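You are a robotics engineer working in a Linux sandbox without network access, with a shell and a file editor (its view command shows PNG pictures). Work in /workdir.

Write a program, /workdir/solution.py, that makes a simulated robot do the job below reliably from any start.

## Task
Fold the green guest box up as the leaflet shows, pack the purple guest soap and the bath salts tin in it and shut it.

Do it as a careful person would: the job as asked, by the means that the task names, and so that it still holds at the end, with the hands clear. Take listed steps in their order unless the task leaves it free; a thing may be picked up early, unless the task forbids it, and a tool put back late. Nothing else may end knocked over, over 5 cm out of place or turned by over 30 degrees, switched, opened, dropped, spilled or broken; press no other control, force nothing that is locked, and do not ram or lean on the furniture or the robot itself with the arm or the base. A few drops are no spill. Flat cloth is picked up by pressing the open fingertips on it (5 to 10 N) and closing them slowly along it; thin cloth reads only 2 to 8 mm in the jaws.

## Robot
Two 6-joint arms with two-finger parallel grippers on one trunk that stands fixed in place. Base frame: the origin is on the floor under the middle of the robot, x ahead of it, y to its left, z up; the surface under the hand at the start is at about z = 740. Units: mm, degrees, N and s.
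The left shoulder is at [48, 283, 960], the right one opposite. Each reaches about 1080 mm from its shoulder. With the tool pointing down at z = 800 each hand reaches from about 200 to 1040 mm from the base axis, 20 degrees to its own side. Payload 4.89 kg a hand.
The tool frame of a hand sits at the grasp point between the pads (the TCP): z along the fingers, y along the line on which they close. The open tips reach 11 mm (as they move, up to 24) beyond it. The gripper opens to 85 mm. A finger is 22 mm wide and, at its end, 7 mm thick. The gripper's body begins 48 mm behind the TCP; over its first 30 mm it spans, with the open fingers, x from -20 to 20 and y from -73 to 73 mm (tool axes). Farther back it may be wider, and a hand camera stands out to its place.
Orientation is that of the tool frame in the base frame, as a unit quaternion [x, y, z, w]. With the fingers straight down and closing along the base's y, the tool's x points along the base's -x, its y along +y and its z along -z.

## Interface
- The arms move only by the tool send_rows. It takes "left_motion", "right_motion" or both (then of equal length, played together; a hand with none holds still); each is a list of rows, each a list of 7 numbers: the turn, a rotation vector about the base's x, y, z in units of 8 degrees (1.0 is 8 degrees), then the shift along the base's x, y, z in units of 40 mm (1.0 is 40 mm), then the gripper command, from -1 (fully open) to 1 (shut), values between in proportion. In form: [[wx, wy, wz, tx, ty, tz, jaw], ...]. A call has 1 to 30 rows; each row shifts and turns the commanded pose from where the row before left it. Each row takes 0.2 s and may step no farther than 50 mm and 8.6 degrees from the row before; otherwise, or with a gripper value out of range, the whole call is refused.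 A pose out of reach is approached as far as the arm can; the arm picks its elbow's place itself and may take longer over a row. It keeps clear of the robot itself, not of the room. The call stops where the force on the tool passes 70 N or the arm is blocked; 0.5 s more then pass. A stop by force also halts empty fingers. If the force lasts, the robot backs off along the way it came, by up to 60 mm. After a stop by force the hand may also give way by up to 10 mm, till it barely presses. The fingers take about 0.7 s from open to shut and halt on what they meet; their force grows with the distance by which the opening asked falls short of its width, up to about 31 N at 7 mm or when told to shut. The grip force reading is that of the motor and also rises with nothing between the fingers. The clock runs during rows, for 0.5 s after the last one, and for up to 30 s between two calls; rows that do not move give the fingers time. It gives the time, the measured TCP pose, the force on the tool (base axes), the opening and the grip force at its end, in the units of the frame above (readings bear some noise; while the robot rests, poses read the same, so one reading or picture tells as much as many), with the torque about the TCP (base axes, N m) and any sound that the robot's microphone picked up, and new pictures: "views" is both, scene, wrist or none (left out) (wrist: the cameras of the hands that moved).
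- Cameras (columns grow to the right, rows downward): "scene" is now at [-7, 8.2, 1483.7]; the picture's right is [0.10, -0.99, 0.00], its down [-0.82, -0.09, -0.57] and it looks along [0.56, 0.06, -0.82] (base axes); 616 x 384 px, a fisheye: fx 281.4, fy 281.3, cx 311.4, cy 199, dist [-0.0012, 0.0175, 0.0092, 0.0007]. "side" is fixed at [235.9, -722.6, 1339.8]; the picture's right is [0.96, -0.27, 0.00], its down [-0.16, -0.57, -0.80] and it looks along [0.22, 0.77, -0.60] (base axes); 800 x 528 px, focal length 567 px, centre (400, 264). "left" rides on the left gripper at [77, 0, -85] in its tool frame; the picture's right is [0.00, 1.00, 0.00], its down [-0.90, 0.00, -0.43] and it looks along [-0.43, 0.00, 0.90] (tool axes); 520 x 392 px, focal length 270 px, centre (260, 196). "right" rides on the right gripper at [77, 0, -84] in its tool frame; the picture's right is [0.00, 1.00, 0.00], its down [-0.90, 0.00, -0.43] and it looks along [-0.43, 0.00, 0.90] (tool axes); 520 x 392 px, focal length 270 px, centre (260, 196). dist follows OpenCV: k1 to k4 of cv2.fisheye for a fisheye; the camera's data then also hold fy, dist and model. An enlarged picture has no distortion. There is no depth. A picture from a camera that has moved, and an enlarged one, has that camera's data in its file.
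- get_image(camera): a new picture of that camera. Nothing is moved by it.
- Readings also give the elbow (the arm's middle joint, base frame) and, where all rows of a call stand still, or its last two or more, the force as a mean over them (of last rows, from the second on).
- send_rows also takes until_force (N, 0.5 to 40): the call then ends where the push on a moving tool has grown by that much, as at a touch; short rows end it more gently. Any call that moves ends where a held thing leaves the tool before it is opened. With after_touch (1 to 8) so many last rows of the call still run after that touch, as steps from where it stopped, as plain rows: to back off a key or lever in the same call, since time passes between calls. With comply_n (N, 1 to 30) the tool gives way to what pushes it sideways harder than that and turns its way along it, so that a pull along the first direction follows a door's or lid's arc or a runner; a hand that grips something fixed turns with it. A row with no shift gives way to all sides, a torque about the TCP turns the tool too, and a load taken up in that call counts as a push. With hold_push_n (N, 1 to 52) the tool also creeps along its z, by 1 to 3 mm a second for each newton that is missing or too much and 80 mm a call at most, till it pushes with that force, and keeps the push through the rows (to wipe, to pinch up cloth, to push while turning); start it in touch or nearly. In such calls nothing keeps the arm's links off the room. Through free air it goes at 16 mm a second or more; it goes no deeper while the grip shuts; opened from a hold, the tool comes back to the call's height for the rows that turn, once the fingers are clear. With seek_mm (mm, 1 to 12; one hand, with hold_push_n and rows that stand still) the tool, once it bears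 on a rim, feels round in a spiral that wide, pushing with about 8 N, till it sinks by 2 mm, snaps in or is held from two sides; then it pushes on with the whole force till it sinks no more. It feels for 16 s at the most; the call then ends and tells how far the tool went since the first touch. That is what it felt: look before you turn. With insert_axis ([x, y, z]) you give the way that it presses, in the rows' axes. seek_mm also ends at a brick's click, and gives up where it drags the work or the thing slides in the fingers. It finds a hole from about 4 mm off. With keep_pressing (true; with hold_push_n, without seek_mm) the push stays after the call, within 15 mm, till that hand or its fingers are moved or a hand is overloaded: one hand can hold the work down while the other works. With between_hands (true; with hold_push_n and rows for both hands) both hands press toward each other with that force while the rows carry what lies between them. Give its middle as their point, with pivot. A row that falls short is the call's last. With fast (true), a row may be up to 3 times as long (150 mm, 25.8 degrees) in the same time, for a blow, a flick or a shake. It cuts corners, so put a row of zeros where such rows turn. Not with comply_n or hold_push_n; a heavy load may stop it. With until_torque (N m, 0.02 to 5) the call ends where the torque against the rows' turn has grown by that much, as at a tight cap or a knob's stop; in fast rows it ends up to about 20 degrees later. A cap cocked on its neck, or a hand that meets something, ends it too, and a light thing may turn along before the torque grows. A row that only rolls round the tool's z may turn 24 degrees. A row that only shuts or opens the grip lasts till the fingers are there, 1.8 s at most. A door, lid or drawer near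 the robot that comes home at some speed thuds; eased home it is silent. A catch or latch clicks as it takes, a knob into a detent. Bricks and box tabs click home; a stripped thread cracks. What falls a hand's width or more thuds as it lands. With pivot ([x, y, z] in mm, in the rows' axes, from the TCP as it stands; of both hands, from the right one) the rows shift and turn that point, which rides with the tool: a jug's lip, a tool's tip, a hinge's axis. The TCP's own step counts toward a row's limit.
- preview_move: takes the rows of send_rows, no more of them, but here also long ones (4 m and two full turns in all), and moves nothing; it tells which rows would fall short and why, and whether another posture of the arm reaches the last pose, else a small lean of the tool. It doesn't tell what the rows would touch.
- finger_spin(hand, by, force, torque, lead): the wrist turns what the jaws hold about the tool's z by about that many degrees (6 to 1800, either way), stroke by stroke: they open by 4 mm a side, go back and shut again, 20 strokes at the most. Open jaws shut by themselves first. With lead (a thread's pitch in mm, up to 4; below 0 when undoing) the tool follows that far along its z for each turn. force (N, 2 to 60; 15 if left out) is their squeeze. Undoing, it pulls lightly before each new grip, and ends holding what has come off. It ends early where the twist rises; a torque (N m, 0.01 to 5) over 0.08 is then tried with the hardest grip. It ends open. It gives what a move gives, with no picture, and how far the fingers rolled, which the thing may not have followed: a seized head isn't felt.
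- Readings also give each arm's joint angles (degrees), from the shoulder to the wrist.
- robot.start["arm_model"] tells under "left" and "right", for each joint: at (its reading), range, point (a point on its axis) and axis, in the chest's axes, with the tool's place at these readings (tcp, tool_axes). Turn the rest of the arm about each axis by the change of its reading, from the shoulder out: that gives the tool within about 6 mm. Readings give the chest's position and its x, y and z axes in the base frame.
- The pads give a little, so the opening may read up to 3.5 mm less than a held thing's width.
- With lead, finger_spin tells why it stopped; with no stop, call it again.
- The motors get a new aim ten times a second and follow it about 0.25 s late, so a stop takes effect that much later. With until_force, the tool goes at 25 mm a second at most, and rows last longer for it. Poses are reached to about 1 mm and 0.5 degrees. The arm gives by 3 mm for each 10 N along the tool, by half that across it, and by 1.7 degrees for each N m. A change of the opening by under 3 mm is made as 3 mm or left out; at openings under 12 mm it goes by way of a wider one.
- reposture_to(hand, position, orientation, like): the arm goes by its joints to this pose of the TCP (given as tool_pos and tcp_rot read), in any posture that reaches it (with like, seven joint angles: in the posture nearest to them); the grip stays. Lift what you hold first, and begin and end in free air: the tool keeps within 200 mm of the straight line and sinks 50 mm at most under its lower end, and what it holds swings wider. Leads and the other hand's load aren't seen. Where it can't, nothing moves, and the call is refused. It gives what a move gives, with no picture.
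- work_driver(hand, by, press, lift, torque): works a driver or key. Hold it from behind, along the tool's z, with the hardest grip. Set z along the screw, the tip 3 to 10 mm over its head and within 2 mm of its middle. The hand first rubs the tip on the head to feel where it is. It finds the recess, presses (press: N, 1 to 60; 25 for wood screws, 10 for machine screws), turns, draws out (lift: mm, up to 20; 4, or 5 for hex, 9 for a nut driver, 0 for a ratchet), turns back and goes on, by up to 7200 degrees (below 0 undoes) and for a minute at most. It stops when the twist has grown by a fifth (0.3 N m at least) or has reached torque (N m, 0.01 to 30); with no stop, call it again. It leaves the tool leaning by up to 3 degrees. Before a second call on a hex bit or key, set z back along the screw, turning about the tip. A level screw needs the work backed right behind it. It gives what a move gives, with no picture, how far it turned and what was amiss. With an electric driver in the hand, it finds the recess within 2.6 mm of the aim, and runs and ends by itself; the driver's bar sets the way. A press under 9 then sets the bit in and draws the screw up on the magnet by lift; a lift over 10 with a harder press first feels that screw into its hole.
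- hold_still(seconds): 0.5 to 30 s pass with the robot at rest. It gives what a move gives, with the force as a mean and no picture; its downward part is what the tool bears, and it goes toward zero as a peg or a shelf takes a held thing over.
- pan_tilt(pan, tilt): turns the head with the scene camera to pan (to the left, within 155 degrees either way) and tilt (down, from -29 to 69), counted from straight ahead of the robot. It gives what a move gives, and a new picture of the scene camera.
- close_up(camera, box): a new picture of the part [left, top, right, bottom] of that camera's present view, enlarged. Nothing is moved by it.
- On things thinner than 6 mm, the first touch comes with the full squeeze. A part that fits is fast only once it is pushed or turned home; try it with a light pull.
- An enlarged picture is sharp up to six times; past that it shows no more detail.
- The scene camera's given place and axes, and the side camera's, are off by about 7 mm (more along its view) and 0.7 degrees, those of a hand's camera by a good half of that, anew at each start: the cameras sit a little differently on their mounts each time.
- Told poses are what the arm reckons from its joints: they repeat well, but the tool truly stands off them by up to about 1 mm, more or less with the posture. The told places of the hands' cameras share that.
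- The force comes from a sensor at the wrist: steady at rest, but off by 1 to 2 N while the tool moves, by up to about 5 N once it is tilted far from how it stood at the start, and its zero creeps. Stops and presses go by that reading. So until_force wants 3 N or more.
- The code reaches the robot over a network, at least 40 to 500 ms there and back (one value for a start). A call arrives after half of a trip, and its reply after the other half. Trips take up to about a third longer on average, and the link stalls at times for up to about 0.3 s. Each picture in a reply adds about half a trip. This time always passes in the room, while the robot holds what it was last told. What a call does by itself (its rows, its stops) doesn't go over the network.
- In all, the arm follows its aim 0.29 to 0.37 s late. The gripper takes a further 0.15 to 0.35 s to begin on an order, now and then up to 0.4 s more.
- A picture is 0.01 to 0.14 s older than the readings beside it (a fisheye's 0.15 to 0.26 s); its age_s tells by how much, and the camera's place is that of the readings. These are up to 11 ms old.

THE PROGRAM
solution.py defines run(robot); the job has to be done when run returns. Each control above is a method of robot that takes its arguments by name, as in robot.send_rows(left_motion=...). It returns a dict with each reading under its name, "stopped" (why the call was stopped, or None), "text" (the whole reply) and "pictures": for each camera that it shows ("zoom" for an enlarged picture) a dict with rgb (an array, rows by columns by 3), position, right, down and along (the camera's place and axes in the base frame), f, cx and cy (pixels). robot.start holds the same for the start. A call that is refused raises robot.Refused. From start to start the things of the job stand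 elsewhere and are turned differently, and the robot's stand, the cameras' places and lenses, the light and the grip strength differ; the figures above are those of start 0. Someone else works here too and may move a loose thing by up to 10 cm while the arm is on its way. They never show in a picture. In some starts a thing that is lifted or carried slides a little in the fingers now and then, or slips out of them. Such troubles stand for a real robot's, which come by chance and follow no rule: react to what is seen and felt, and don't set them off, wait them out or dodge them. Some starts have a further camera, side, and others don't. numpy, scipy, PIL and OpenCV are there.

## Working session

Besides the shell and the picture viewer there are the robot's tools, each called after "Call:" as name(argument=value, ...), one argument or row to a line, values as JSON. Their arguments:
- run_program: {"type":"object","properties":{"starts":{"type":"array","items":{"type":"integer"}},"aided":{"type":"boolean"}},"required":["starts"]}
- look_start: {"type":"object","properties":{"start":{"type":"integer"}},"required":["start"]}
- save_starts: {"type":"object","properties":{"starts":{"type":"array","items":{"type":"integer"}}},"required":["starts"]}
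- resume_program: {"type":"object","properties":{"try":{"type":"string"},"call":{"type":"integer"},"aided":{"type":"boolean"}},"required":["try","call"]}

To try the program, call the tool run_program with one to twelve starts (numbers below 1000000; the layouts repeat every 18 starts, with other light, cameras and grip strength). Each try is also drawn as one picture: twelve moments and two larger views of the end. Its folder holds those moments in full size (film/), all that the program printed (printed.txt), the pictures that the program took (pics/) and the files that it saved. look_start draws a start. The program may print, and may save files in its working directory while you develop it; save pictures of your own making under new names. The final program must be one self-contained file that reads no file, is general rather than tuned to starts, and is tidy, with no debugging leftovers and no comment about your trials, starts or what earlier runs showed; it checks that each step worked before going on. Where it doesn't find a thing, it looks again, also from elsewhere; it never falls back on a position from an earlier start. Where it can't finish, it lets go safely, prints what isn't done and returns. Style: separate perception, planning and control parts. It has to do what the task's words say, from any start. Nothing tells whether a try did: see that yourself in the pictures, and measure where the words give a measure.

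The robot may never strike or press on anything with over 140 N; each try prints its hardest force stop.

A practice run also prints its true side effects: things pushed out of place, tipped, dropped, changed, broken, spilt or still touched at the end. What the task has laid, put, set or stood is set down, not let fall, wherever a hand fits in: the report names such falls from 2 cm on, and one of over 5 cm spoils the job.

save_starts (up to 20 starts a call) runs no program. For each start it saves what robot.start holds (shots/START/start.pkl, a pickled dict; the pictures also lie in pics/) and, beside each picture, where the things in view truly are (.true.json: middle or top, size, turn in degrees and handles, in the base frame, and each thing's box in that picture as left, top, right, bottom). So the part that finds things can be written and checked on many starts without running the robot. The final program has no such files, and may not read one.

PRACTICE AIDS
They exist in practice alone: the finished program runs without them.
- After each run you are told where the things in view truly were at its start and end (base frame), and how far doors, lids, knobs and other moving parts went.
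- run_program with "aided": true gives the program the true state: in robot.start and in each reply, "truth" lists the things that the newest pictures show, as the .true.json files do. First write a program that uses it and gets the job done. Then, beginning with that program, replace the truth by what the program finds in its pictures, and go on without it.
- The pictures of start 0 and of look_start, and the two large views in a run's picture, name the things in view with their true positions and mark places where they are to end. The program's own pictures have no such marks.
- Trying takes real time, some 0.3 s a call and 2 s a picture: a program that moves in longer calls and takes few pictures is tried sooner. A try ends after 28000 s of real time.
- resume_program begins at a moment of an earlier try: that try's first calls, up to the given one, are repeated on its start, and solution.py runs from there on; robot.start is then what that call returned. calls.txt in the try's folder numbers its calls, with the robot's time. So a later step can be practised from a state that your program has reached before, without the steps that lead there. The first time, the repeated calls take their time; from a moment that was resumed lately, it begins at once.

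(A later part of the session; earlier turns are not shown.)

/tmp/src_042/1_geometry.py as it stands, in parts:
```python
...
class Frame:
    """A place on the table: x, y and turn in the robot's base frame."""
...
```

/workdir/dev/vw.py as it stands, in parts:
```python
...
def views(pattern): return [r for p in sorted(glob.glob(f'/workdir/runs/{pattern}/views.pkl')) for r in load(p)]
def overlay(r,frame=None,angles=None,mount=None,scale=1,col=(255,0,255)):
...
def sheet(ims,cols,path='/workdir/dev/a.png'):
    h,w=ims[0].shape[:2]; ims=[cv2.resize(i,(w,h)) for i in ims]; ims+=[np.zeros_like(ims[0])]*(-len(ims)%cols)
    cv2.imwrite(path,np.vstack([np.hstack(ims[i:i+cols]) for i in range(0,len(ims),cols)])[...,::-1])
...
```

Call:
run_program(
  starts=[35,21,24,25,52,44],
  aided=true,
)

```text
start 35: the program ran to its end; ended at 488 s after 243 calls; force stops 0; side effects: none; picture: runs/043_start35/film.png
truly, at the start (base frame, mm): green guest box middle [413.0, -187.0, 741.0], turned -166.0 degrees; purple guest soap middle [422.0, 101.0, 754.0], turned 68.0 degrees; green guest box inside top [413.0, -188.0, 742.0], turned -166.0 degrees; bath salts tin middle [335.0, 141.0, 754.0], turned 57.0 degrees; green guest box left lid wing middle [550.0, -336.0, 741.0], turned to 0.0 degrees (shut 90.0, open 0.0); guest box leaflet middle [727.0, -165.0, 873.0], turned -81.0 degrees; green guest box left back ear middle [538.0, -247.0, 741.0], turned to 0.0 degrees (shut 90.0, open 0.0); green guest box lid middle [454.0, -357.0, 741.0], turned to -0.0 degrees (shut 90.0, open 0.0); green guest box lid flap middle [473.0, -436.0, 741.0], turned to -0.0 degrees (shut 90.0, open 0.0); red soap tray middle [379.0, 121.0, 745.0], turned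 65.0 degrees; green guest box back wall middle [434.0, -273.0, 741.0], turned to -0.0 degrees (shut 90.0, open 0.0); green guest box left side middle [518.0, -161.0, 741.0], turned to -0.0 degrees (shut 90.0, open 0.0); green guest box right lid wing middle [360.0, -383.0, 741.0], turned to 0.0 degrees (shut 90.0, open 0.0); green guest box right back ear middle [329.0, -298.0, 741.0], turned to 0.0 degrees (shut 90.0, open 0.0); green guest box left front ear middle [496.0, -75.0, 741.0], turned to -0.0 degrees (shut 90.0, open 0.0)
truly, at the end (base frame, mm): green guest box middle [459.0, -251.0, 741.0], turned -171.0 degrees; purple guest soap middle [432.0, -258.0, 751.0], turned 9.0 degrees; green guest box inside top [459.0, -252.0, 742.0], turned -171.0 degrees; bath salts tin middle [498.0, -248.0, 752.0], turned 57.0 degrees; green guest box right back ear middle [418.0, -318.0, 767.0], turned to 90.0 degrees (shut 90.0, open 0.0); green guest box back wall middle [469.0, -313.0, 768.0], turned to 87.9 degrees (shut 90.0, open 0.0); red soap tray middle [379.0, 121.0, 745.0], turned 65.0 degrees; green guest box left back ear middle [520.0, -301.0, 768.0], turned to 89.6 degrees (shut 90.0, open 0.0); green guest box lid middle [460.0, -256.0, 793.0], turned to 93.6 degrees (shut 90.0, open 0.0); green guest box right lid wing middle [385.0, -266.0, 773.0], turned to 95.1 degrees (shut 90.0, open 0.0); green guest box right side middle [380.0, -264.0, 768.0], turned to 91.3 degrees (shut 90.0, open 0.0); green guest box left lid wing middle [534.0, -241.0, 773.0], turned to 94.7 degrees (shut 90.0, open 0.0); green guest box left side middle [539.0, -238.0, 768.0], turned to 90.1 degrees (shut 90.0, open 0.0); green guest box wall top middle [449.0, -191.0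, 795.0], turned to 91.5 degrees (shut 90.0, open 0.0); green guest box right front ear middle [399.0, -200.0, 767.0], turned to 89.6 degrees (shut 90.0, open 0.0); green guest box lid flap middle [450.0, -198.0, 769.0], turned to 86.3 degrees (shut 90.0, open 0.0)
truly, parts that move: green guest box left lid wing turns from 90 (shut) to 0 (open) degrees: 0 at the start, 0 to 95.5 on the way, 94.7 at the end; green guest box left back ear turns from 90 (shut) to 0 (open) degrees: 0 at the start, -0.3 to 105 on the way, 89.6 at the end; green guest box lid turns from 90 (shut) to 0 (open) degrees: -0 at the start, -0.2 to 93.6 on the way, 93.6 at the end; green guest box lid flap turns from 90 (shut) to 0 (open) degrees: -0 at the start, -0 to 102.5 on the way, 86.3 at the end; green guest box back wall turns from 90 (shut) to 0 (open) degrees: -0 at the start, -0 to 87.9 on the way, 87.9 at the end; green guest box left side turns from 90 (shut) to 0 (open) degrees: -0 at the start, -0 to 91.6 on the way, 90.1 at the end; green guest box right lid wing turns from 90 (shut) to 0 (open) degrees: 0 at the start, 0 to 95.4 on the way, 95.1 at the end; green guest box right back ear turns from 90 (shut) to 0 (open) degrees: 0 at the start, -0.1 to 171.8 on the way, 90 at the end
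The box is folded, packed and shut.

start 21: the program ran to its end; ended at 613 s after 269 calls; force stops 0; side effects: none; picture: runs/043_start21/film.png
truly, at the start (base frame, mm): green guest box middle [394.0, -115.0, 741.0], turned -153.0 degrees; purple guest soap middle [441.0, 224.0, 754.0], turned 47.0 degrees; green guest box inside top [394.0, -117.0, 742.0], turned -153.0 degrees; bath salts tin middle [374.0, 293.0, 754.0], turned 36.0 degrees; guest box leaflet middle [745.0, -129.0, 873.0], turned -95.0 degrees; green guest box left lid wing middle [561.0, -230.0, 741.0], turned to 0.0 degrees (shut 90.0, open 0.0); green guest box left back ear middle [530.0, -146.0, 741.0], turned to 0.0 degrees (shut 90.0, open 0.0); green guest box lid flap middle [509.0, -344.0, 741.0], turned to -0.0 degrees (shut 90.0, open 0.0); green guest box lid middle [473.0, -271.0, 741.0], turned to -0.0 degrees (shut 90.0, open 0.0); green guest box back wall middle [434.0, -195.0, 741.0], turned to -0.0 degrees (shut 90.0, open 0.0); green guest box left side middle [490.0, -67.0, 741.0], turned to -0.0 degrees (shut 90.0, open 0.0); green guest box right lid wing middle [387.0, -318.0, 741.0], turned to 0.0 degrees (shut 90.0, open 0.0); red soap tray middle [407.0, 258.0, 745.0], turned 44.0 degrees; green guest box left front ear middle [450.0, 13.0, 741.0], turned to -0.0 degrees (shut 90.0, open 0.0); green guest box right back ear middle [338.0, -243.0, 741.0], turned to 0.0 degrees (shut 90.0, open 0.0); green guest box front wall middle [353.0, -36.0, 741.0], turned to -0.0 degrees (shut 90.0, open 0.0)
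truly, at the end (base frame, mm): green guest box middle [382.0, -138.0, 741.0], turned -155.0 degrees; purple guest soap middle [358.0, -154.0, 751.0], turned 26.0 degrees; green guest box inside top [383.0, -140.0, 742.0], turned -155.0 degrees; bath salts tin middle [419.0, -125.0, 752.0], turned 35.0 degrees; red soap tray middle [407.0, 258.0, 745.0], turned 44.0 degrees; green guest box right back ear middle [361.0, -215.0, 768.0], turned to 89.5 degrees (shut 90.0, open 0.0); green guest box back wall middle [409.0, -195.0, 768.0], turned to 87.8 degrees (shut 90.0, open 0.0); green guest box left back ear middle [455.0, -170.0, 768.0], turned to 89.5 degrees (shut 90.0, open 0.0)
truly, parts that move: green guest box left lid wing turns from 90 (shut) to 0 (open) degrees: 0 at the start, 0 to 121.8 on the way, 94.7 at the end; green guest box left back ear turns from 90 (shut) to 0 (open) degrees: 0 at the start, -0.2 to 171.4 on the way, 89.5 at the end; green guest box lid flap turns from 90 (shut) to 0 (open) degrees: -0 at the start, -0 to 99.1 on the way, 86.5 at the end; green guest box lid turns from 90 (shut) to 0 (open) degrees: -0 at the start, -0.2 to 93.4 on the way, 93.4 at the end; green guest box back wall turns from 90 (shut) to 0 (open) degrees: -0 at the start, -0 to 87.8 on the way, 87.8 at the end; green guest box left side turns from 90 (shut) to 0 (open) degrees: -0 at the start, -0 to 91.6 on the way, 89.8 at the end; green guest box right lid wing turns from 90 (shut) to 0 (open) degrees: 0 at the start, 0 to 95.5 on the way, 94.7 at the end; green guest box left front ear turns from 90 (shut) to 0 (open) degrees: -0 at the start, -0.2 to 90.2 on the way, 89.6 at the end
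The box is folded, packed and shut.

start 24: the program ran to its end; ended at 556 s after 289 calls; force stops 0; side effects: none; picture: runs/043_start24/film.png
truly, at the start (base frame, mm): green guest box middle [362.0, -219.0, 741.0], turned -161.0 degrees; purple guest soap middle [310.0, 84.0, 754.0], turned -90.0 degrees; green guest box inside top [363.0, -220.0, 742.0], turned -161.0 degrees; bath salts tin middle [405.0, 80.0, 754.0], turned -101.0 degrees; guest box leaflet middle [677.0, -287.0, 873.0], turned -105.0 degrees; green guest box left lid wing middle [513.0, -355.0, 741.0], turned to 0.0 degrees (shut 90.0, open 0.0); green guest box lid flap middle [446.0, -461.0, 741.0], turned to -0.0 degrees (shut 90.0, open 0.0); red soap tray middle [357.0, 82.0, 745.0], turned -93.0 degrees; green guest box left front ear middle [435.0, -100.0, 741.0], turned to -0.0 degrees (shut 90.0, open 0.0); green guest box lid middle [419.0, -384.0, 741.0], turned to -0.0 degrees (shut 90.0, open 0.0); green guest box left back ear middle [493.0, -268.0, 741.0], turned to 0.0 degrees (shut 90.0, open 0.0); green guest box left side middle [464.0, -184.0, 741.0], turned to -0.0 degrees (shut 90.0, open 0.0); green guest box back wall middle [391.0, -303.0, 741.0], turned to -0.0 degrees (shut 90.0, open 0.0); green guest box inner wall middle [314.0, -80.0, 741.0], turned to -0.0 degrees (shut 90.0, open 0.0); green guest box wall top middle [323.0, -107.0, 741.0], turned to -0.0 degrees (shut 90.0, open 0.0); green guest box right lid wing middle [328.0, -419.0, 741.0], turned to 0.0 degrees (shut 90.0, open 0.0)
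truly, at the end (base frame, mm): green guest box middle [407.0, -79.0, 741.0], turned -178.0 degrees; purple guest soap middle [378.0, -83.0, 751.0], turned -178.0 degrees; green guest box inside top [407.0, -80.0, 742.0], turned -178.0 degrees; bath salts tin middle [446.0, -79.0, 752.0], turned -100.0 degrees; red soap tray middle [357.0, 82.0, 745.0], turned -93.0 degrees; guest box leaflet middle [677.0, -287.0, 873.0], turned -105.0 degrees; green guest box wall top middle [405.0, -19.0, 795.0], turned to 90.4 degrees (shut 90.0, open 0.0); green guest box front wall middle [405.0, -17.0, 768.0], turned to 89.5 degrees (shut 90.0, open 0.0); green guest box left front ear middle [456.0, -17.0, 767.0], turned to 89.6 degrees (shut 90.0, open 0.0); green guest box inner wall middle [405.0, -22.0, 768.0], turned to 88.9 degrees (shut 90.0, open 0.0); green guest box lid flap middle [405.0, -25.0, 769.0], turned to 88.2 degrees (shut 90.0, open 0.0); green guest box right front ear middle [353.0, -21.0, 768.0], turned to 89.6 degrees (shut 90.0, open 0.0)
truly, parts that move: green guest box left lid wing turns from 90 (shut) to 0 (open) degrees: 0 at the start, 0 to 95.4 on the way, 94.9 at the end; green guest box lid flap turns from 90 (shut) to 0 (open) degrees: -0 at the start, -0 to 103.3 on the way, 88.2 at the end; green guest box left front ear turns from 90 (shut) to 0 (open) degrees: -0 at the start, -0.1 to 90.1 on the way, 89.6 at the end; green guest box lid turns from 90 (shut) to 0 (open) degrees: -0 at the start, -0.2 to 91.9 on the way, 91.9 at the end; green guest box left back ear turns from 90 (shut) to 0 (open) degrees: 0 at the start, -0.1 to 103.5 on the way, 90 at the end; green guest box left side turns from 90 (shut) to 0 (open) degrees: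 -0 at the start, -0 to 91.6 on the way, 91.3 at the end; green guest box back wall turns from 90 (shut) to 0 (open) degrees: -0 at the start, -0.1 to 89.4 on the way, 89.4 at the end; green guest box inner wall turns from 90 (shut) to 0 (open) degrees: -0 at the start, -0 to 132.1 on the way, 88.9 at the end
The box is folded, packed and shut.

start 25: the program ran to its end; ended at 464 s after 207 calls; force stops 0; side effects: none; picture: runs/043_start25/film.png
truly, at the start (base frame, mm): green guest box middle [440.0, -99.0, 741.0], turned -179.0 degrees; purple guest soap middle [511.0, 188.0, 754.0], turned 90.0 degrees; green guest box inside top [440.0, -100.0, 742.0], turned -179.0 degrees; bath salts tin middle [415.0, 193.0, 754.0], turned 79.0 degrees; green guest box left side middle [548.0, -96.0, 741.0], turned to -0.0 degrees (shut 90.0, open 0.0); green guest box left back ear middle [550.0, -185.0, 741.0], turned to 0.0 degrees (shut 90.0, open 0.0); green guest box left front ear middle [546.0, -7.0, 741.0], turned to -0.0 degrees (shut 90.0, open 0.0); green guest box back wall middle [442.0, -188.0, 741.0], turned to -0.0 degrees (shut 90.0, open 0.0); guest box leaflet middle [785.0, -119.0, 873.0], turned -82.0 degrees; green guest box front wall middle [438.0, -9.0, 741.0], turned to -0.0 degrees (shut 90.0, open 0.0); green guest box left lid wing middle [541.0, -274.0, 741.0], turned to 0.0 degrees (shut 90.0, open 0.0); green guest box wall top middle [437.0, 20.0, 741.0], turned to -0.0 degrees (shut 90.0, open 0.0); green guest box lid middle [444.0, -273.0, 741.0], turned to -0.0 degrees (shut 90.0, open 0.0); green guest box inner wall middle [437.0, 49.0, 741.0], turned to -0.0 degrees (shut 90.0, open 0.0); green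 guest box right side middle [332.0, -101.0, 741.0], turned to -0.0 degrees (shut 90.0, open 0.0); green guest box right back ear middle [334.0, -189.0, 741.0], turned to 0.0 degrees (shut 90.0, open 0.0)
truly, at the end (base frame, mm): green guest box middle [450.0, -105.0, 741.0], turned -171.0 degrees; purple guest soap middle [422.0, -113.0, 751.0], turned 9.0 degrees; green guest box inside top [450.0, -107.0, 742.0], turned -171.0 degrees; bath salts tin middle [488.0, -102.0, 752.0], turned 78.0 degrees; red soap tray middle [463.0, 190.0, 745.0], turned 87.0 degrees; green guest box wall top middle [440.0, -46.0, 795.0], turned to 92.4 degrees (shut 90.0, open 0.0); green guest box right back ear middle [408.0, -173.0, 767.0], turned to 89.6 degrees (shut 90.0, open 0.0); green guest box back wall middle [459.0, -168.0, 768.0], turned to 87.8 degrees (shut 90.0, open 0.0)
truly, parts that move: green guest box left side turns from 90 (shut) to 0 (open) degrees: -0 at the start, -0 to 91.6 on the way, 91.3 at the end; green guest box left back ear turns from 90 (shut) to 0 (open) degrees: 0 at the start, -0.2 to 102.4 on the way, 89.6 at the end; green guest box left front ear turns from 90 (shut) to 0 (open) degrees: -0 at the start, -0.2 to 90.1 on the way, 89.6 at the end; green guest box back wall turns from 90 (shut) to 0 (open) degrees: -0 at the start, -0 to 87.8 on the way, 87.8 at the end; green guest box front wall turns from 90 (shut) to 0 (open) degrees: -0 at the start, -0 to 90.5 on the way, 89.5 at the end; green guest box left lid wing turns from 90 (shut) to 0 (open) degrees: 0 at the start, 0 to 95.5 on the way, 94.8 at the end; green guest box wall top turns from 90 (shut) to 0 (open) degrees: -0 at the start, -0 to 93.7 on the way, 92.4 at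 the end; green guest box lid turns from 90 (shut) to 0 (open) degrees: -0 at the start, -0.2 to 93 on the way, 93 at the end
The box is folded, packed and shut.

start 52: the program ran to its end; ended at 489 s after 252 calls; force stops 0; side effects: none; picture: runs/043_start52/film.png
truly, at the start (base frame, mm): green guest box middle [343.0, -212.0, 741.0], turned -163.0 degrees; purple guest soap middle [472.0, 207.0, 754.0], turned -155.0 degrees; green guest box inside top [344.0, -213.0, 742.0], turned -163.0 degrees; bath salts tin middle [508.0, 118.0, 754.0], turned -166.0 degrees; guest box leaflet middle [696.0, -199.0, 873.0], turned -96.0 degrees; red soap tray middle [490.0, 162.0, 745.0], turned -158.0 degrees; green guest box left lid wing middle [489.0, -353.0, 741.0], turned to 0.0 degrees (shut 90.0, open 0.0); green guest box left back ear middle [472.0, -265.0, 741.0], turned to 0.0 degrees (shut 90.0, open 0.0); green guest box left side middle [447.0, -180.0, 741.0], turned to -0.0 degrees (shut 90.0, open 0.0); green guest box lid middle [395.0, -379.0, 741.0], turned to -0.0 degrees (shut 90.0, open 0.0); green guest box lid flap middle [419.0, -457.0, 741.0], turned to -0.0 degrees (shut 90.0, open 0.0); green guest box back wall middle [370.0, -297.0, 741.0], turned to -0.0 degrees (shut 90.0, open 0.0); green guest box left front ear middle [420.0, -95.0, 741.0], turned to -0.0 degrees (shut 90.0, open 0.0); green guest box right lid wing middle [302.0, -411.0, 741.0], turned to 0.0 degrees (shut 90.0, open 0.0)
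truly, at the end (base frame, mm): green guest box middle [352.0, -78.0, 741.0], turned -157.0 degrees; purple guest soap middle [328.0, -92.0, 751.0], turned -157.0 degrees; green guest box inside top [352.0, -79.0, 742.0], turned -157.0 degrees; bath salts tin middle [388.0, -65.0, 752.0], turned -167.0 degrees; red soap tray middle [490.0, 162.0, 745.0], turned -158.0 degrees; green guest box left front ear middle [375.0, -3.0, 767.0], turned to 89.6 degrees (shut 90.0, open 0.0); green guest box wall top middle [328.0, -22.0, 795.0], turned to 90.6 degrees (shut 90.0, open 0.0); green guest box front wall middle [327.0, -20.0, 768.0], turned to 89.5 degrees (shut 90.0, open 0.0)
truly, parts that move: green guest box left lid wing turns from 90 (shut) to 0 (open) degrees: 0 at the start, 0 to 95.6 on the way, 95 at the end; green guest box left back ear turns from 90 (shut) to 0 (open) degrees: 0 at the start, -0.3 to 103 on the way, 89.6 at the end; green guest box left side turns from 90 (shut) to 0 (open) degrees: -0 at the start, -0 to 91.6 on the way, 91.3 at the end; green guest box lid turns from 90 (shut) to 0 (open) degrees: -0 at the start, -0.2 to 93.7 on the way, 93.7 at the end; green guest box lid flap turns from 90 (shut) to 0 (open) degrees: -0 at the start, -0 to 97.9 on the way, 86.2 at the end; green guest box back wall turns from 90 (shut) to 0 (open) degrees: -0 at the start, -0.1 to 87.9 on the way, 87.9 at the end; green guest box left front ear turns from 90 (shut) to 0 (open) degrees: -0 at the start, -0.2 to 91.1 on the way, 89.6 at the end; green guest box right lid wing turns from 90 (shut) to 0 (open) degrees: 0 at the start, 0 to 95.5 on the way, 95.1 at the end
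The box is folded, packed and shut.

start 44: the program ran to its end; ended at 418 s after 214 calls; force stops 0; side effects: none; picture: runs/043_start44/film.png
truly, at the start (base frame, mm): green guest box middle [388.0, -210.0, 741.0], turned 171.0 degrees; purple guest soap middle [501.0, 129.0, 754.0], turned -49.0 degrees; green guest box inside top [387.0, -211.0, 742.0], turned 171.0 degrees; bath salts tin middle [577.0, 188.0, 754.0], turned -60.0 degrees; guest box leaflet middle [709.0, -242.0, 873.0], turned -94.0 degrees; green guest box left back ear middle [480.0, -314.0, 741.0], turned to 0.0 degrees (shut 90.0, open 0.0); green guest box left side middle [494.0, -227.0, 741.0], turned to -0.0 degrees (shut 90.0, open 0.0); green guest box left lid wing middle [457.0, -401.0, 741.0], turned to 0.0 degrees (shut 90.0, open 0.0); red soap tray middle [539.0, 158.0, 745.0], turned -52.0 degrees; green guest box back wall middle [374.0, -298.0, 741.0], turned to -0.0 degrees (shut 90.0, open 0.0); green guest box left front ear middle [508.0, -139.0, 741.0], turned to -0.0 degrees (shut 90.0, open 0.0); green guest box lid middle [361.0, -383.0, 741.0], turned to -0.0 degrees (shut 90.0, open 0.0); green guest box lid flap middle [348.0, -463.0, 741.0], turned to -0.0 degrees (shut 90.0, open 0.0); green guest box front wall middle [402.0, -122.0, 741.0], turned to -0.0 degrees (shut 90.0, open 0.0); green guest box wall top middle [406.0, -93.0, 741.0], turned to -0.0 degrees (shut 90.0, open 0.0); green guest box right back ear middle [267.0, -281.0, 741.0], turned to 0.0 degrees (shut 90.0, open 0.0)
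truly, at the end (base frame, mm): green guest box middle [349.0, -99.0, 741.0], turned -143.0 degrees; purple guest soap middle [364.0, -100.0, 751.0], turned -2.0 degrees; green guest box inside top [350.0, -100.0, 742.0], turned -143.0 degrees; bath salts tin middle [577.0, 188.0, 754.0], turned -60.0 degrees; green guest box lid flap middle [484.0, -279.0, 835.0], turned to 43.5 degrees (shut 90.0, open 0.0); green guest box right lid wing middle [384.0, -271.0, 809.0], turned to 95.4 degrees (shut 90.0, open 0.0); red soap tray middle [539.0, 159.0, 745.0], turned -52.0 degrees; green guest box lid middle [447.0, -230.0, 789.0], turned to -0.1 degrees (shut 90.0, open 0.0); green guest box left lid wing middle [505.0, -180.0, 809.0], turned to 95.3 degrees (shut 90.0, open 0.0); green guest box left front ear middle [354.0, -20.0, 767.0], turned to 89.6 degrees (shut 90.0, open 0.0); guest box leaflet middle [709.0, -242.0, 873.0], turned -94.0 degrees; green guest box right back ear middle [343.0, -176.0, 767.0], turned to 93.2 degrees (shut 90.0, open 0.0)
truly, parts that move: green guest box left back ear turns from 90 (shut) to 0 (open) degrees: 0 at the start, -0.2 to 105.2 on the way, 92.8 at the end; green guest box left side turns from 90 (shut) to 0 (open) degrees: -0 at the start, -0 to 91.6 on the way, 91.4 at the end; green guest box left lid wing turns from 90 (shut) to 0 (open) degrees: 0 at the start, 0 to 95.5 on the way, 95.3 at the end; green guest box back wall turns from 90 (shut) to 0 (open) degrees: -0 at the start, -0 to 39.7 on the way, 25.4 at the end; green guest box left front ear turns from 90 (shut) to 0 (open) degrees: -0 at the start, -0.2 to 90 on the way, 89.6 at the end; green guest box lid turns from 90 (shut) to 0 (open) degrees: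 -0 at the start, -0.2 to 0.1 on the way, -0.1 at the end; green guest box lid flap turns from 90 (shut) to 0 (open) degrees: -0 at the start, -0 to 49.8 on the way, 43.5 at the end; green guest box front wall turns from 90 (shut) to 0 (open) degrees: -0 at the start, -0 to 90.5 on the way, 89.5 at the end
Gave up packing the soap: the soap was not found. Not done: packing the soap, packing the tin, shutting the lid.
```

```bash
cd /workdir; python3 dev/sum.py 043; awk '/== crease_back_wall/{f=1} f' runs/043_start44/log.txt | cut -c1-230 | head -90
```

```text
043_start21 t=573 drags=2 {'far wing': 6.0} LF#43(near back ear) clickF(-4 7 47) 
   far wing: #171 !! Trouble the edge of the far wing could not be lifted  LF#194(far wing) LF#198(flap) LF#204(flap)
    NS75:73 FS73:72 NBE92:93 FBE95:96 NFE89:89 FFE88:88 IW27:25 FW43:41/IW24:25 NW98:95 FW24:23 FW-1:95 FW96:95 F51:49 BW25:25/L-1:0 L91:93
    The box is folded, packed and shut.
043_start24 t=521 drags=8  MOVED#70(near back ear)('-13.7', '-4.4', '1.8') LF#123(inner wall) LF#129(inner wall) clickF(-10 7 49) MOVED#165(near wing)('0.2', '-18.9', '0.3') LF#215(flap) LF#222(flap) LF#234(crease_back_wall) LF#245(pack soap) ERR#247[-3.3, -0.4, 0.2]
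    NS73:73 FS73:73 NBE93:93 FBE91:92 NFE89:87 FFE88:87 IW27:25 FW46:44/IW24:25 NW97:95 FW104:95 F52:50 BW25:24/L-0:0 L91:91
    The box is folded, packed and shut.
043_start25 t=428 drags=1  LF#53(far back ear) LF#71(inner wall) LF#77(inner wall) clickF(-6 6 44)
    NS73:73 FS73:73 NBE91:91 FBE91:92 NFE89:88 FFE88:87 IW27:25 FW40:41/IW28:25 NW97:95 FW-1:95 FW96:95 F52:50 BW26:26/L0:0 L92:93
    The box is folded, packed and shut.
043_start35 t=455 drags=2 {'far side': 2.0, 'flap': 2.0} MOVED#57(near back ear)('-17.7', '2.4', '-0.2') LF#92(inner wall) clickF(-8 10 50) LF#138(near wing) LF#145(near wing)
    NS73:73 FS73:73 NBE95:95 FBE92:92 NFE89:88 FFE89:87 IW27:25 FW42:40/IW19:25 NW-1:95 NW96:95 FW-1:95 FW96:95 F52:51 BW26:27/L1:0 L92:93
    The box is folded, packed and shut.
043_start44 t=402 drags=2  MOVED#50(near back ear)('-4.3', '-13.9', '-6.4') LF#56(near back ear) LF#58(near back ear) LF#60(far back ear) LF#153(flap) LF#159(flap) LF#171(crease_back_wall) 
   pack soap: #181 !! Trouble the soap slipped from the fingers  
   pack soap: #196 !! Trouble the soap was not found  
   pack soap: #211 !! Trouble the soap was not found 
    NS73:73 FS73:73 NBE93:93 FBE92:93 NFE88:87 FFE89:88 IW27:25 FW37:41/IW41:25 NW99:95 FW-1:95 FW96:95 F51:49 BW24:25/L0:0
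    Gave up packing the soap: the soap was not found. Not done: packing the soap, packing the tin, shutting the lid.
043_start52 t=454 drags=4 {'far side': 2.0} clickF(-6 7 55) LF#178(flap) LF#185(flap) LF#249(shut_lid)
    NS73:73 FS73:73 NBE94:95 FBE91:92 NFE89:88 FFE89:87 IW27:25 FW44:46/IW32:25 NW95:95 FW111:95 F51:50 BW24:25/L0:0 L-1:93 L92:93
    The box is folded, packed and shut.
#159 == crease_back_wall  t329
  #160 lift_off t332 L(0.3 -141.9 100.2) e(0.1 -0.1 0) F(-0 -1 -1) w36.7 
  #161 park t336 R(-154.2 -459.5 249.8) e(0.5 -0.9 -0.2) F(1 -0 1) w0.0 
  #162 hold_for t337 L(14.6 -19.0 100.7) e(-0.4 -0.2 0.6) F(-1 -1 -0) w23.8 
#163 LOC err(0.1 0.9 -0.3) truemoved(0.5 0 -0.3) FBE=93 FFE=90 FS=91 FW=95 FW=90 IW=86 NBE=93 NFE=90 NS=91 WT=94 0.3s
  #164 press t338 L(15.2 -19.3 16.6) e(0.2 -0.9 -0.3) F(0 -1 -0) w23.8 T0.06 
  #165 press t340 L(15.4 -19.3 4.6) e(0.4 -0.9 9.6) F(-1 4 23) w25.4 T0.12 
  #166 crease_back_wall t342 R(-49.6 -303.7 88.4) e(0.3 -0.3 0.6) F(2 -1 1) w35.9 
#167 LOC err(0.5 -1.0 0) truemoved(-0.1 -0.9 0.1) FBE=93 FFE=90 FS=91 F=50 FW=90 IW=86 NBE=93 NFE=90 NS=91 NW=95 WT=94 0.2s
  #169 crease_back_wall t352 R(-50.4 -229.7 181.0) e(-0.3 -0.3 0.4) F(2 -1 0) w40.2 
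  #170 measure_rear t354 R(10.3 -109.6 220.4) e(0.3 0.5 0.3) F(0 0 0) w40.2 
#171 LOC FAIL truemoved(-0.2 -0.1 0.2) BW=26 FBE=93 FFE=90 FS=91 FW=95 FW=90 IW=86 NBE=93 NFE=90 NS=91 WT=94 0.9s
#171 RANGE back wall 24 true 25.9 lid 0 true 0.1 6.0s
#171 == pack soap t354
  #172 lift_off t362 L(14.8 -16.6 99.5) e(0.3 -0.3 -0.4) F(0 -1 -0) w28.1 
  #173 park t365 R(-152.6 -459.0 249.3) e(-0.2 -0.5 -0.7) F(1 1 0) w0.0 
  #174 search t368 L(273.8 126.0 169.6) e(0.6 -0.2 -0.4) F(-0 -1 0) w85.0 
#175 ITEM soap floor 5.0 (0.5 -0.7 0.1) ('true', '(201.1 113.8 14.0)', 0)
  #176 fetch t371 L(201.7 112.7 84.3) e(0.5 -0.2 -0.8) F(0 -1 0) w76.4 
#177 ITEM soap floor 5.0 (-1.4 1.2 0.3) ('true', '(201.1 113.8 14.0)', 0)
  #178 pick t372 L(200.2 115.1 35.9) e(-0.1 -0.4 0.7) F(0 -0 0) w62.4 
  #179 pick t374 L(200.4 114.9 15.7) e(0.1 -0.6 0.5) F(0 -0 0) w62.4 
  #180 pick t377 L(200.3 115.0 12.5) e(0 -0.5 0.5) F(0 -1 1) w46.0  left_mean force: [0.43, -0.4, 0.5] right_mean force: [0.2, 0.31, 0.37]
  #181 carry t380 L(6.7 15.2 73.7) e(0.0 0.0 0.0) F(0 -0 1) w41.7 stopped in row 13 (left hand): the held thing left the tool; the commanded pose is now the measured one stopped in row 13 (left hand): the held thing left the tool;
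#181 !! Trouble the soap slipped from the fingers 
  #182 let_go t381 R(-152.4 -458.6 249.7) e(0.1 0 -0.3) F(0 -0 1) w0.0 
  #183 let_go t384 L(6.8 16.0 199.7) e(0.2 0.8 -0.5) F(-0 -0 -1) w56.9 
  #184 let_go t386 L(228.0 335.3 249.6) e(-0.4 0.7 -0.4) F(-0 -0 -0) w0.0 
#184 == pack soap t386
  #185 search t388 L(273.4 126.0 169.7) e(0.2 -0.2 -0.3) F(0 -1 0) w85.0 
#186 ITEM soap floor 5.0 None ('true', '(-21.5 -33.3 11.0)', 180)
  #187 search t390 L(19.9 0.8 169.3) e(-0.1 0.8 -0.7) F(0 -1 0) w85.0 
#188 ITEM soap floor 1.5 None ('true', '(-21.5 -33.3 11.0)', 180)
  #189 search t392 L(147.1 63.4 170.0) e(0.5 0.3 0) F(0 -0 -0) w85.0 
#190 ITEM soap floor 0.0 None ('true', '(-21.5 -33.3 11.0)', 180)
  #191 search t394 L(273.2 226.3 170.4) e(0 0.1 0.4) F(-0 -1 0) w85.0 
#192 ITEM soap floor 0.0 None ('true', '(-21.5 -33.3 11.0)', 180)
  #193 search t395 L(172.7 125.1 170.1) e(-0.6 -1.1 0.1) F(0 -0 0) w85.0 
#194 ITEM soap floor 5.0 None ('true', '(-21.5 -33.3 11.0)', 180)
  #195 search t397 L(344.1 127.0 169.7) e(0.9 0.8 -0.3) F(0 -1 -0) w85.0 
#196 ITEM soap floor 5.0 None ('true', '(-21.5 -33.3 11.0)', 180)
#196 !! Trouble the soap was not found 
  #197 let_go t398 R(-152.6 -458.6 249.8) e(-0.2 0 -0.2) F(1 -0 0) w0.0  left_mean force: [-0.11, -0.41, 0.06] right_mean force: [0.89, 0.16, 0.12]
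  #198 let_go t400 L(343.7 127.2 199.8) e(-0.5 0.2 -0.2) F(0 -1 -1) w85.0 
  #199 let_go t402 L(227.6 334.2 249.7) e(-0.7 -0.4 -0.3) F(0 -1 -0) w0.0 
#199 == pack soap t402
  #200 search t404 L(272.8 125.7 170.0) e(-0.5 -0.5 0) F(0 -0 -0) w85.0 
#201 ITEM soap floor 5.0 None ('true', '(-21.5 -33.3 11.0)', 180)
  #202 search t406 L(19.5 0.3 169.8) e(-0.5 0.3 -0.2) F(0 -0 -0) w85.0 
#203 ITEM soap floor 1.5 None ('true', '(-21.5 -33.3 11.0)', 180)
  #204 search t408 L(148.1 63.4 170.7) e(1.5 0.4 0.7) F(-0 -1 -0) w85.0 
#205 ITEM soap floor 0.0 None ('true', '(-21.5 -33.3 11.0)', 180)
  #206 search t410 L(272.6 226.6 170.0) e(-0.6 0.4 0) F(-0 -1 0) w85.0 
#207 ITEM soap floor 0.0 None ('true', '(-21.5 -33.3 11.0)', 180)
  #208 search t411 L(173.0 125.4 170.2) e(-0.3 -0.8 0.2) F(-0 -1 0) w85.0 
#209 ITEM soap floor 5.0 None ('true', '(-21.5 -33.3 11.0)', 180)
  #210 search t413 L(343.9 126.5 169.4) e(0.6 0.3 -0.6) F(-0 -0 0) w85.0 
#211 ITEM soap floor 5.0 None ('true', '(-21.5 -33.3 11.0)', 180)
#211 !! Trouble the soap was not found 
  #212 let_go t414 R(-152.8 -458.5 249.8) e(-0.3 0.0 -0.2) F(1 -1 1) w0.0  left_mean force: [-0.06, -0.72, -0.03] right_mean force: [0.81, 0.16, 1.06]
  #213 let_go t416 L(343.2 126.4 200.5) e(-0.7 -0.1 0.5) F(-0 -1 -0) w85.0 
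  #214 let_go t418 L(227.7 334.1 250.2) e(-0.8 -0.6 0.2) F(-0 -1 -0) w0.0 
```

View /workdir/runs/043_start44/film.png

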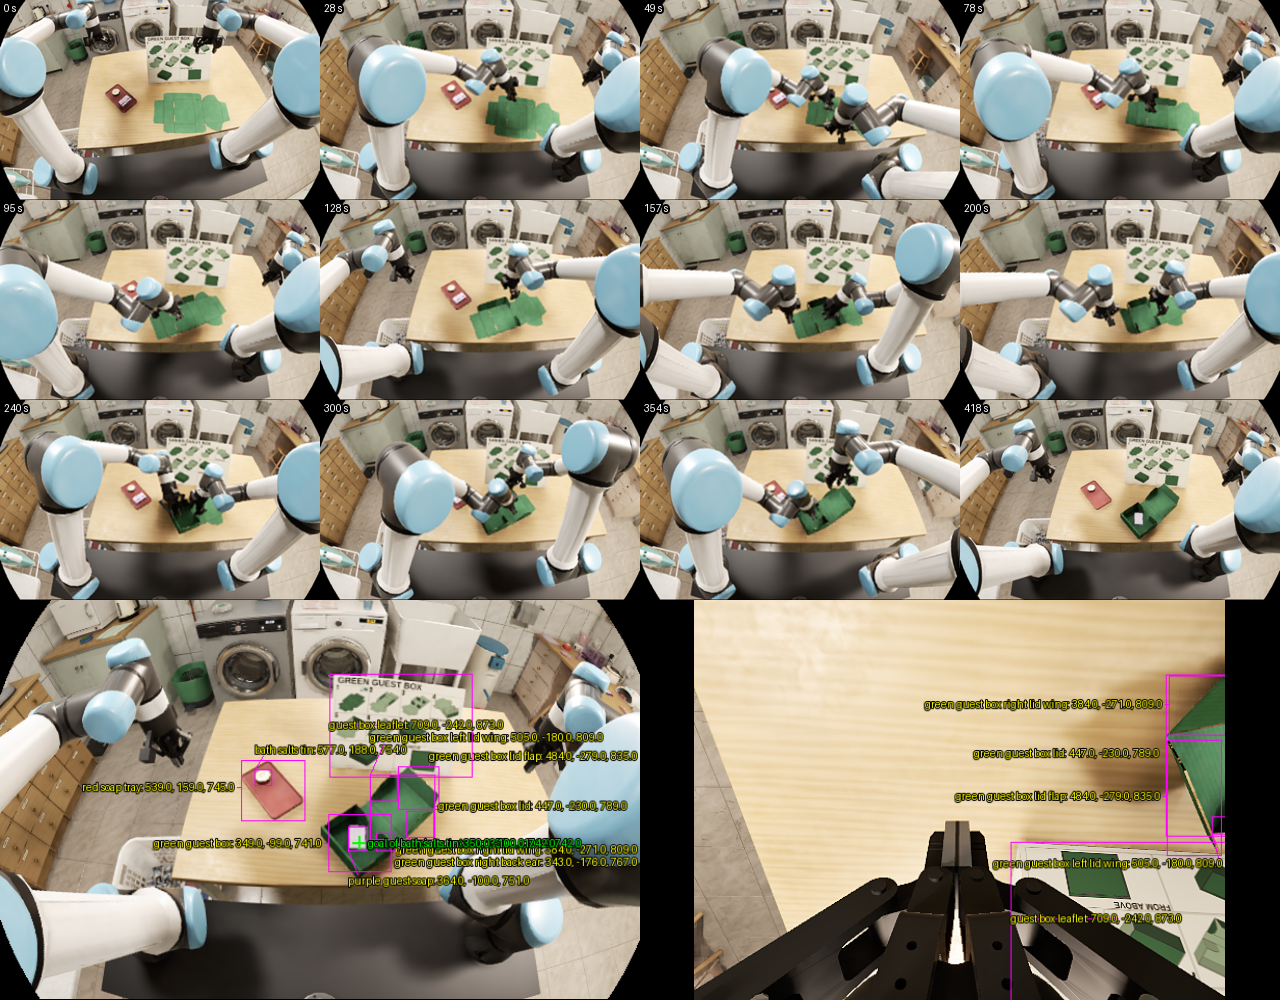

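```bash
cd /workdir; cat > dev/t1.py <<'E'
exec(open('/workdir/dev/vw.py').read())
R=[r for r in views('043_start44') if r['n'] in (175,177,188,190)]
for r in R: print(r['n'],r['prior'],r['true'],r['seen'].get('purple guest soap'))
sheet([overlay(r,Frame(*r['prior']),col=None,scale=1.5) for r in R],2)
E
python3 dev/t1.py; grep -n "^18[0-2]" runs/043_start44/calls.txt | cut -c1-400; grep -l "left the tool" runs/0[34]*/log.txt; grep -h -B3 -A6 "carry.*left the tool\|set_down.*left the tool" runs/0[34][0-9]_*/log.txt | cut -c1-200
```

```text
175 [369.  -60.6  25.6] [368.9 -60.   25.7] {'name': 'purple guest soap', 'centre': [501.0, 129.0, 754.0], 'size': [72.0, 46.0, 18.0], 'yaw': -49.0, 'tilt': 0, 'foot_top_z': [745.0, 763.0]}
177 [369.  -60.6  25.6] [368.9 -60.   25.7] {'name': 'purple guest soap', 'centre': [501.0, 129.0, 754.0], 'size': [72.0, 46.0, 18.0], 'yaw': -49.0, 'tilt': 0, 'foot_top_z': [745.0, 763.0]}
188 [369.  -60.6  25.6] [349.  -98.8  36.6] {'name': 'purple guest soap', 'centre': [364.0, -100.0, 751.0], 'size': [72.0, 46.0, 18.0], 'yaw': -2.0, 'tilt': 180, 'foot_top_z': [742.0, 760.0]}
190 [369.  -60.6  25.6] [349.1 -98.9  36.7] {'name': 'purple guest soap', 'centre': [364.0, -100.0, 751.0], 'size': [72.0, 46.0, 18.0], 'yaw': -2.0, 'tilt': 180, 'foot_top_z': [742.0, 760.0]}
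180:180 376.7 s send_rows
181:181 380.4 s send_rows
182:182 381.3 s send_rows
runs/032_start3/log.txt
runs/033_start6/log.txt
runs/035_start6/log.txt
runs/039_start22/log.txt
runs/043_start44/log.txt
  #265 pick t487 L(13.3 159.0 36.7) e(-0.8 -0.1 0.1) F(-0 -0 1) w66.5 
  #266 pick t489 L(13.9 159.6 17.1) e(-0.2 0.5 0.5) F(-0 1 0) w66.5 
  #267 pick t491 L(14.2 159.0 13.0) e(0.1 0 0.2) F(-1 1 0) w49.2  left_mean force: [-0.71, 0.91, 0.23] right_mean force: [-0.14, 0.58, 0.27]
  #268 carry t493 L(29.7 58.3 72.0) e(0.0 0.0 0.0) F(-0 0 0) w45.5 stopped in row 6 (left hand): the held thing left the tool; the commanded pose is now the measured one stopped in row 6 (left hand): 
#268 !! Trouble the tin slipped from the fingers 
  #269 let_go t494 R(10.8 -459.5 250.3) e(-0.5 0.5 0.3) F(0 0 0) w0.0 
  #270 let_go t497 L(29.6 58.3 200.3) e(-0.1 0.1 0.2) F(-1 1 1) w60.5 
  #271 let_go t499 L(49.5 419.3 249.5) e(-0.9 0.2 -0.5) F(0 0 -0) w0.0 
#271 == pack tin t499
  #272 search t501 L(-10.2 161.8 169.6) e(-0.5 -0.1 -0.4) F(-0 0 -1) w85.0 
--
  #197 pick t408 L(25.3 329.7 36.8) e(-0.2 0.1 0.2) F(-0 -0 -0) w66.5 
  #198 pick t409 L(25.3 329.6 17.0) e(-0.2 0 0.4) F(-0 -0 0) w66.5 
  #199 pick t411 L(25.2 329.6 13.1) e(-0.3 0.0 0.3) F(-0 -0 0) w49.1  left_mean force: [-0.12, -0.33, 0.3] right_mean force: [-0.44, -0.75, 0.86]
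  #200 carry t412 L(11.4 247.5 71.5) e(0.0 0.0 0.0) F(-1 -0 -0) w45.6 stopped in row 6 (left hand): the held thing left the tool; the commanded pose is now the measured one stopped in row 6 (left hand
#200 !! Trouble the tin slipped from the fingers 
  #201 let_go t413 R(-99.4 -323.6 249.5) e(-0.1 -0.7 -0.5) F(1 -0 1) w0.0 
  #202 let_go t416 L(11.1 247.9 200.2) e(-0.3 0.5 0.3) F(-0 -0 -1) w59.7 
  #203 let_go t418 L(148.4 520.9 250.2) e(-0.6 -0.3 0.2) F(-1 -1 -0) w0.0 
#203 == pack tin t418
  #204 search t419 L(82.5 363.1 169.2) e(-0.6 0.2 -0.7) F(0 -0 -0) w84.8 
--
  #178 pick t372 L(200.2 115.1 35.9) e(-0.1 -0.4 0.7) F(0 -0 0) w62.4 
  #179 pick t374 L(200.4 114.9 15.7) e(0.1 -0.6 0.5) F(0 -0 0) w62.4 
  #180 pick t377 L(200.3 115.0 12.5) e(0 -0.5 0.5) F(0 -1 1) w46.0  left_mean force: [0.43, -0.4, 0.5] right_mean force: [0.2, 0.31, 0.37]
  #181 carry t380 L(6.7 15.2 73.7) e(0.0 0.0 0.0) F(0 -0 1) w41.7 stopped in row 13 (left hand): the held thing left the tool; the commanded pose is now the measured one stopped in row 13 (left hand):
#181 !! Trouble the soap slipped from the fingers 
  #182 let_go t381 R(-152.4 -458.6 249.7) e(0.1 0 -0.3) F(0 -0 1) w0.0 
  #183 let_go t384 L(6.8 16.0 199.7) e(0.2 0.8 -0.5) F(-0 -0 -1) w56.9 
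  #184 let_go t386 L(228.0 335.3 249.6) e(-0.4 0.7 -0.4) F(-0 -0 -0) w0.0 
#184 == pack soap t386
  #185 search t388 L(273.4 126.0 169.7) e(0.2 -0.2 -0.3) F(0 -1 0) w85.0 
```

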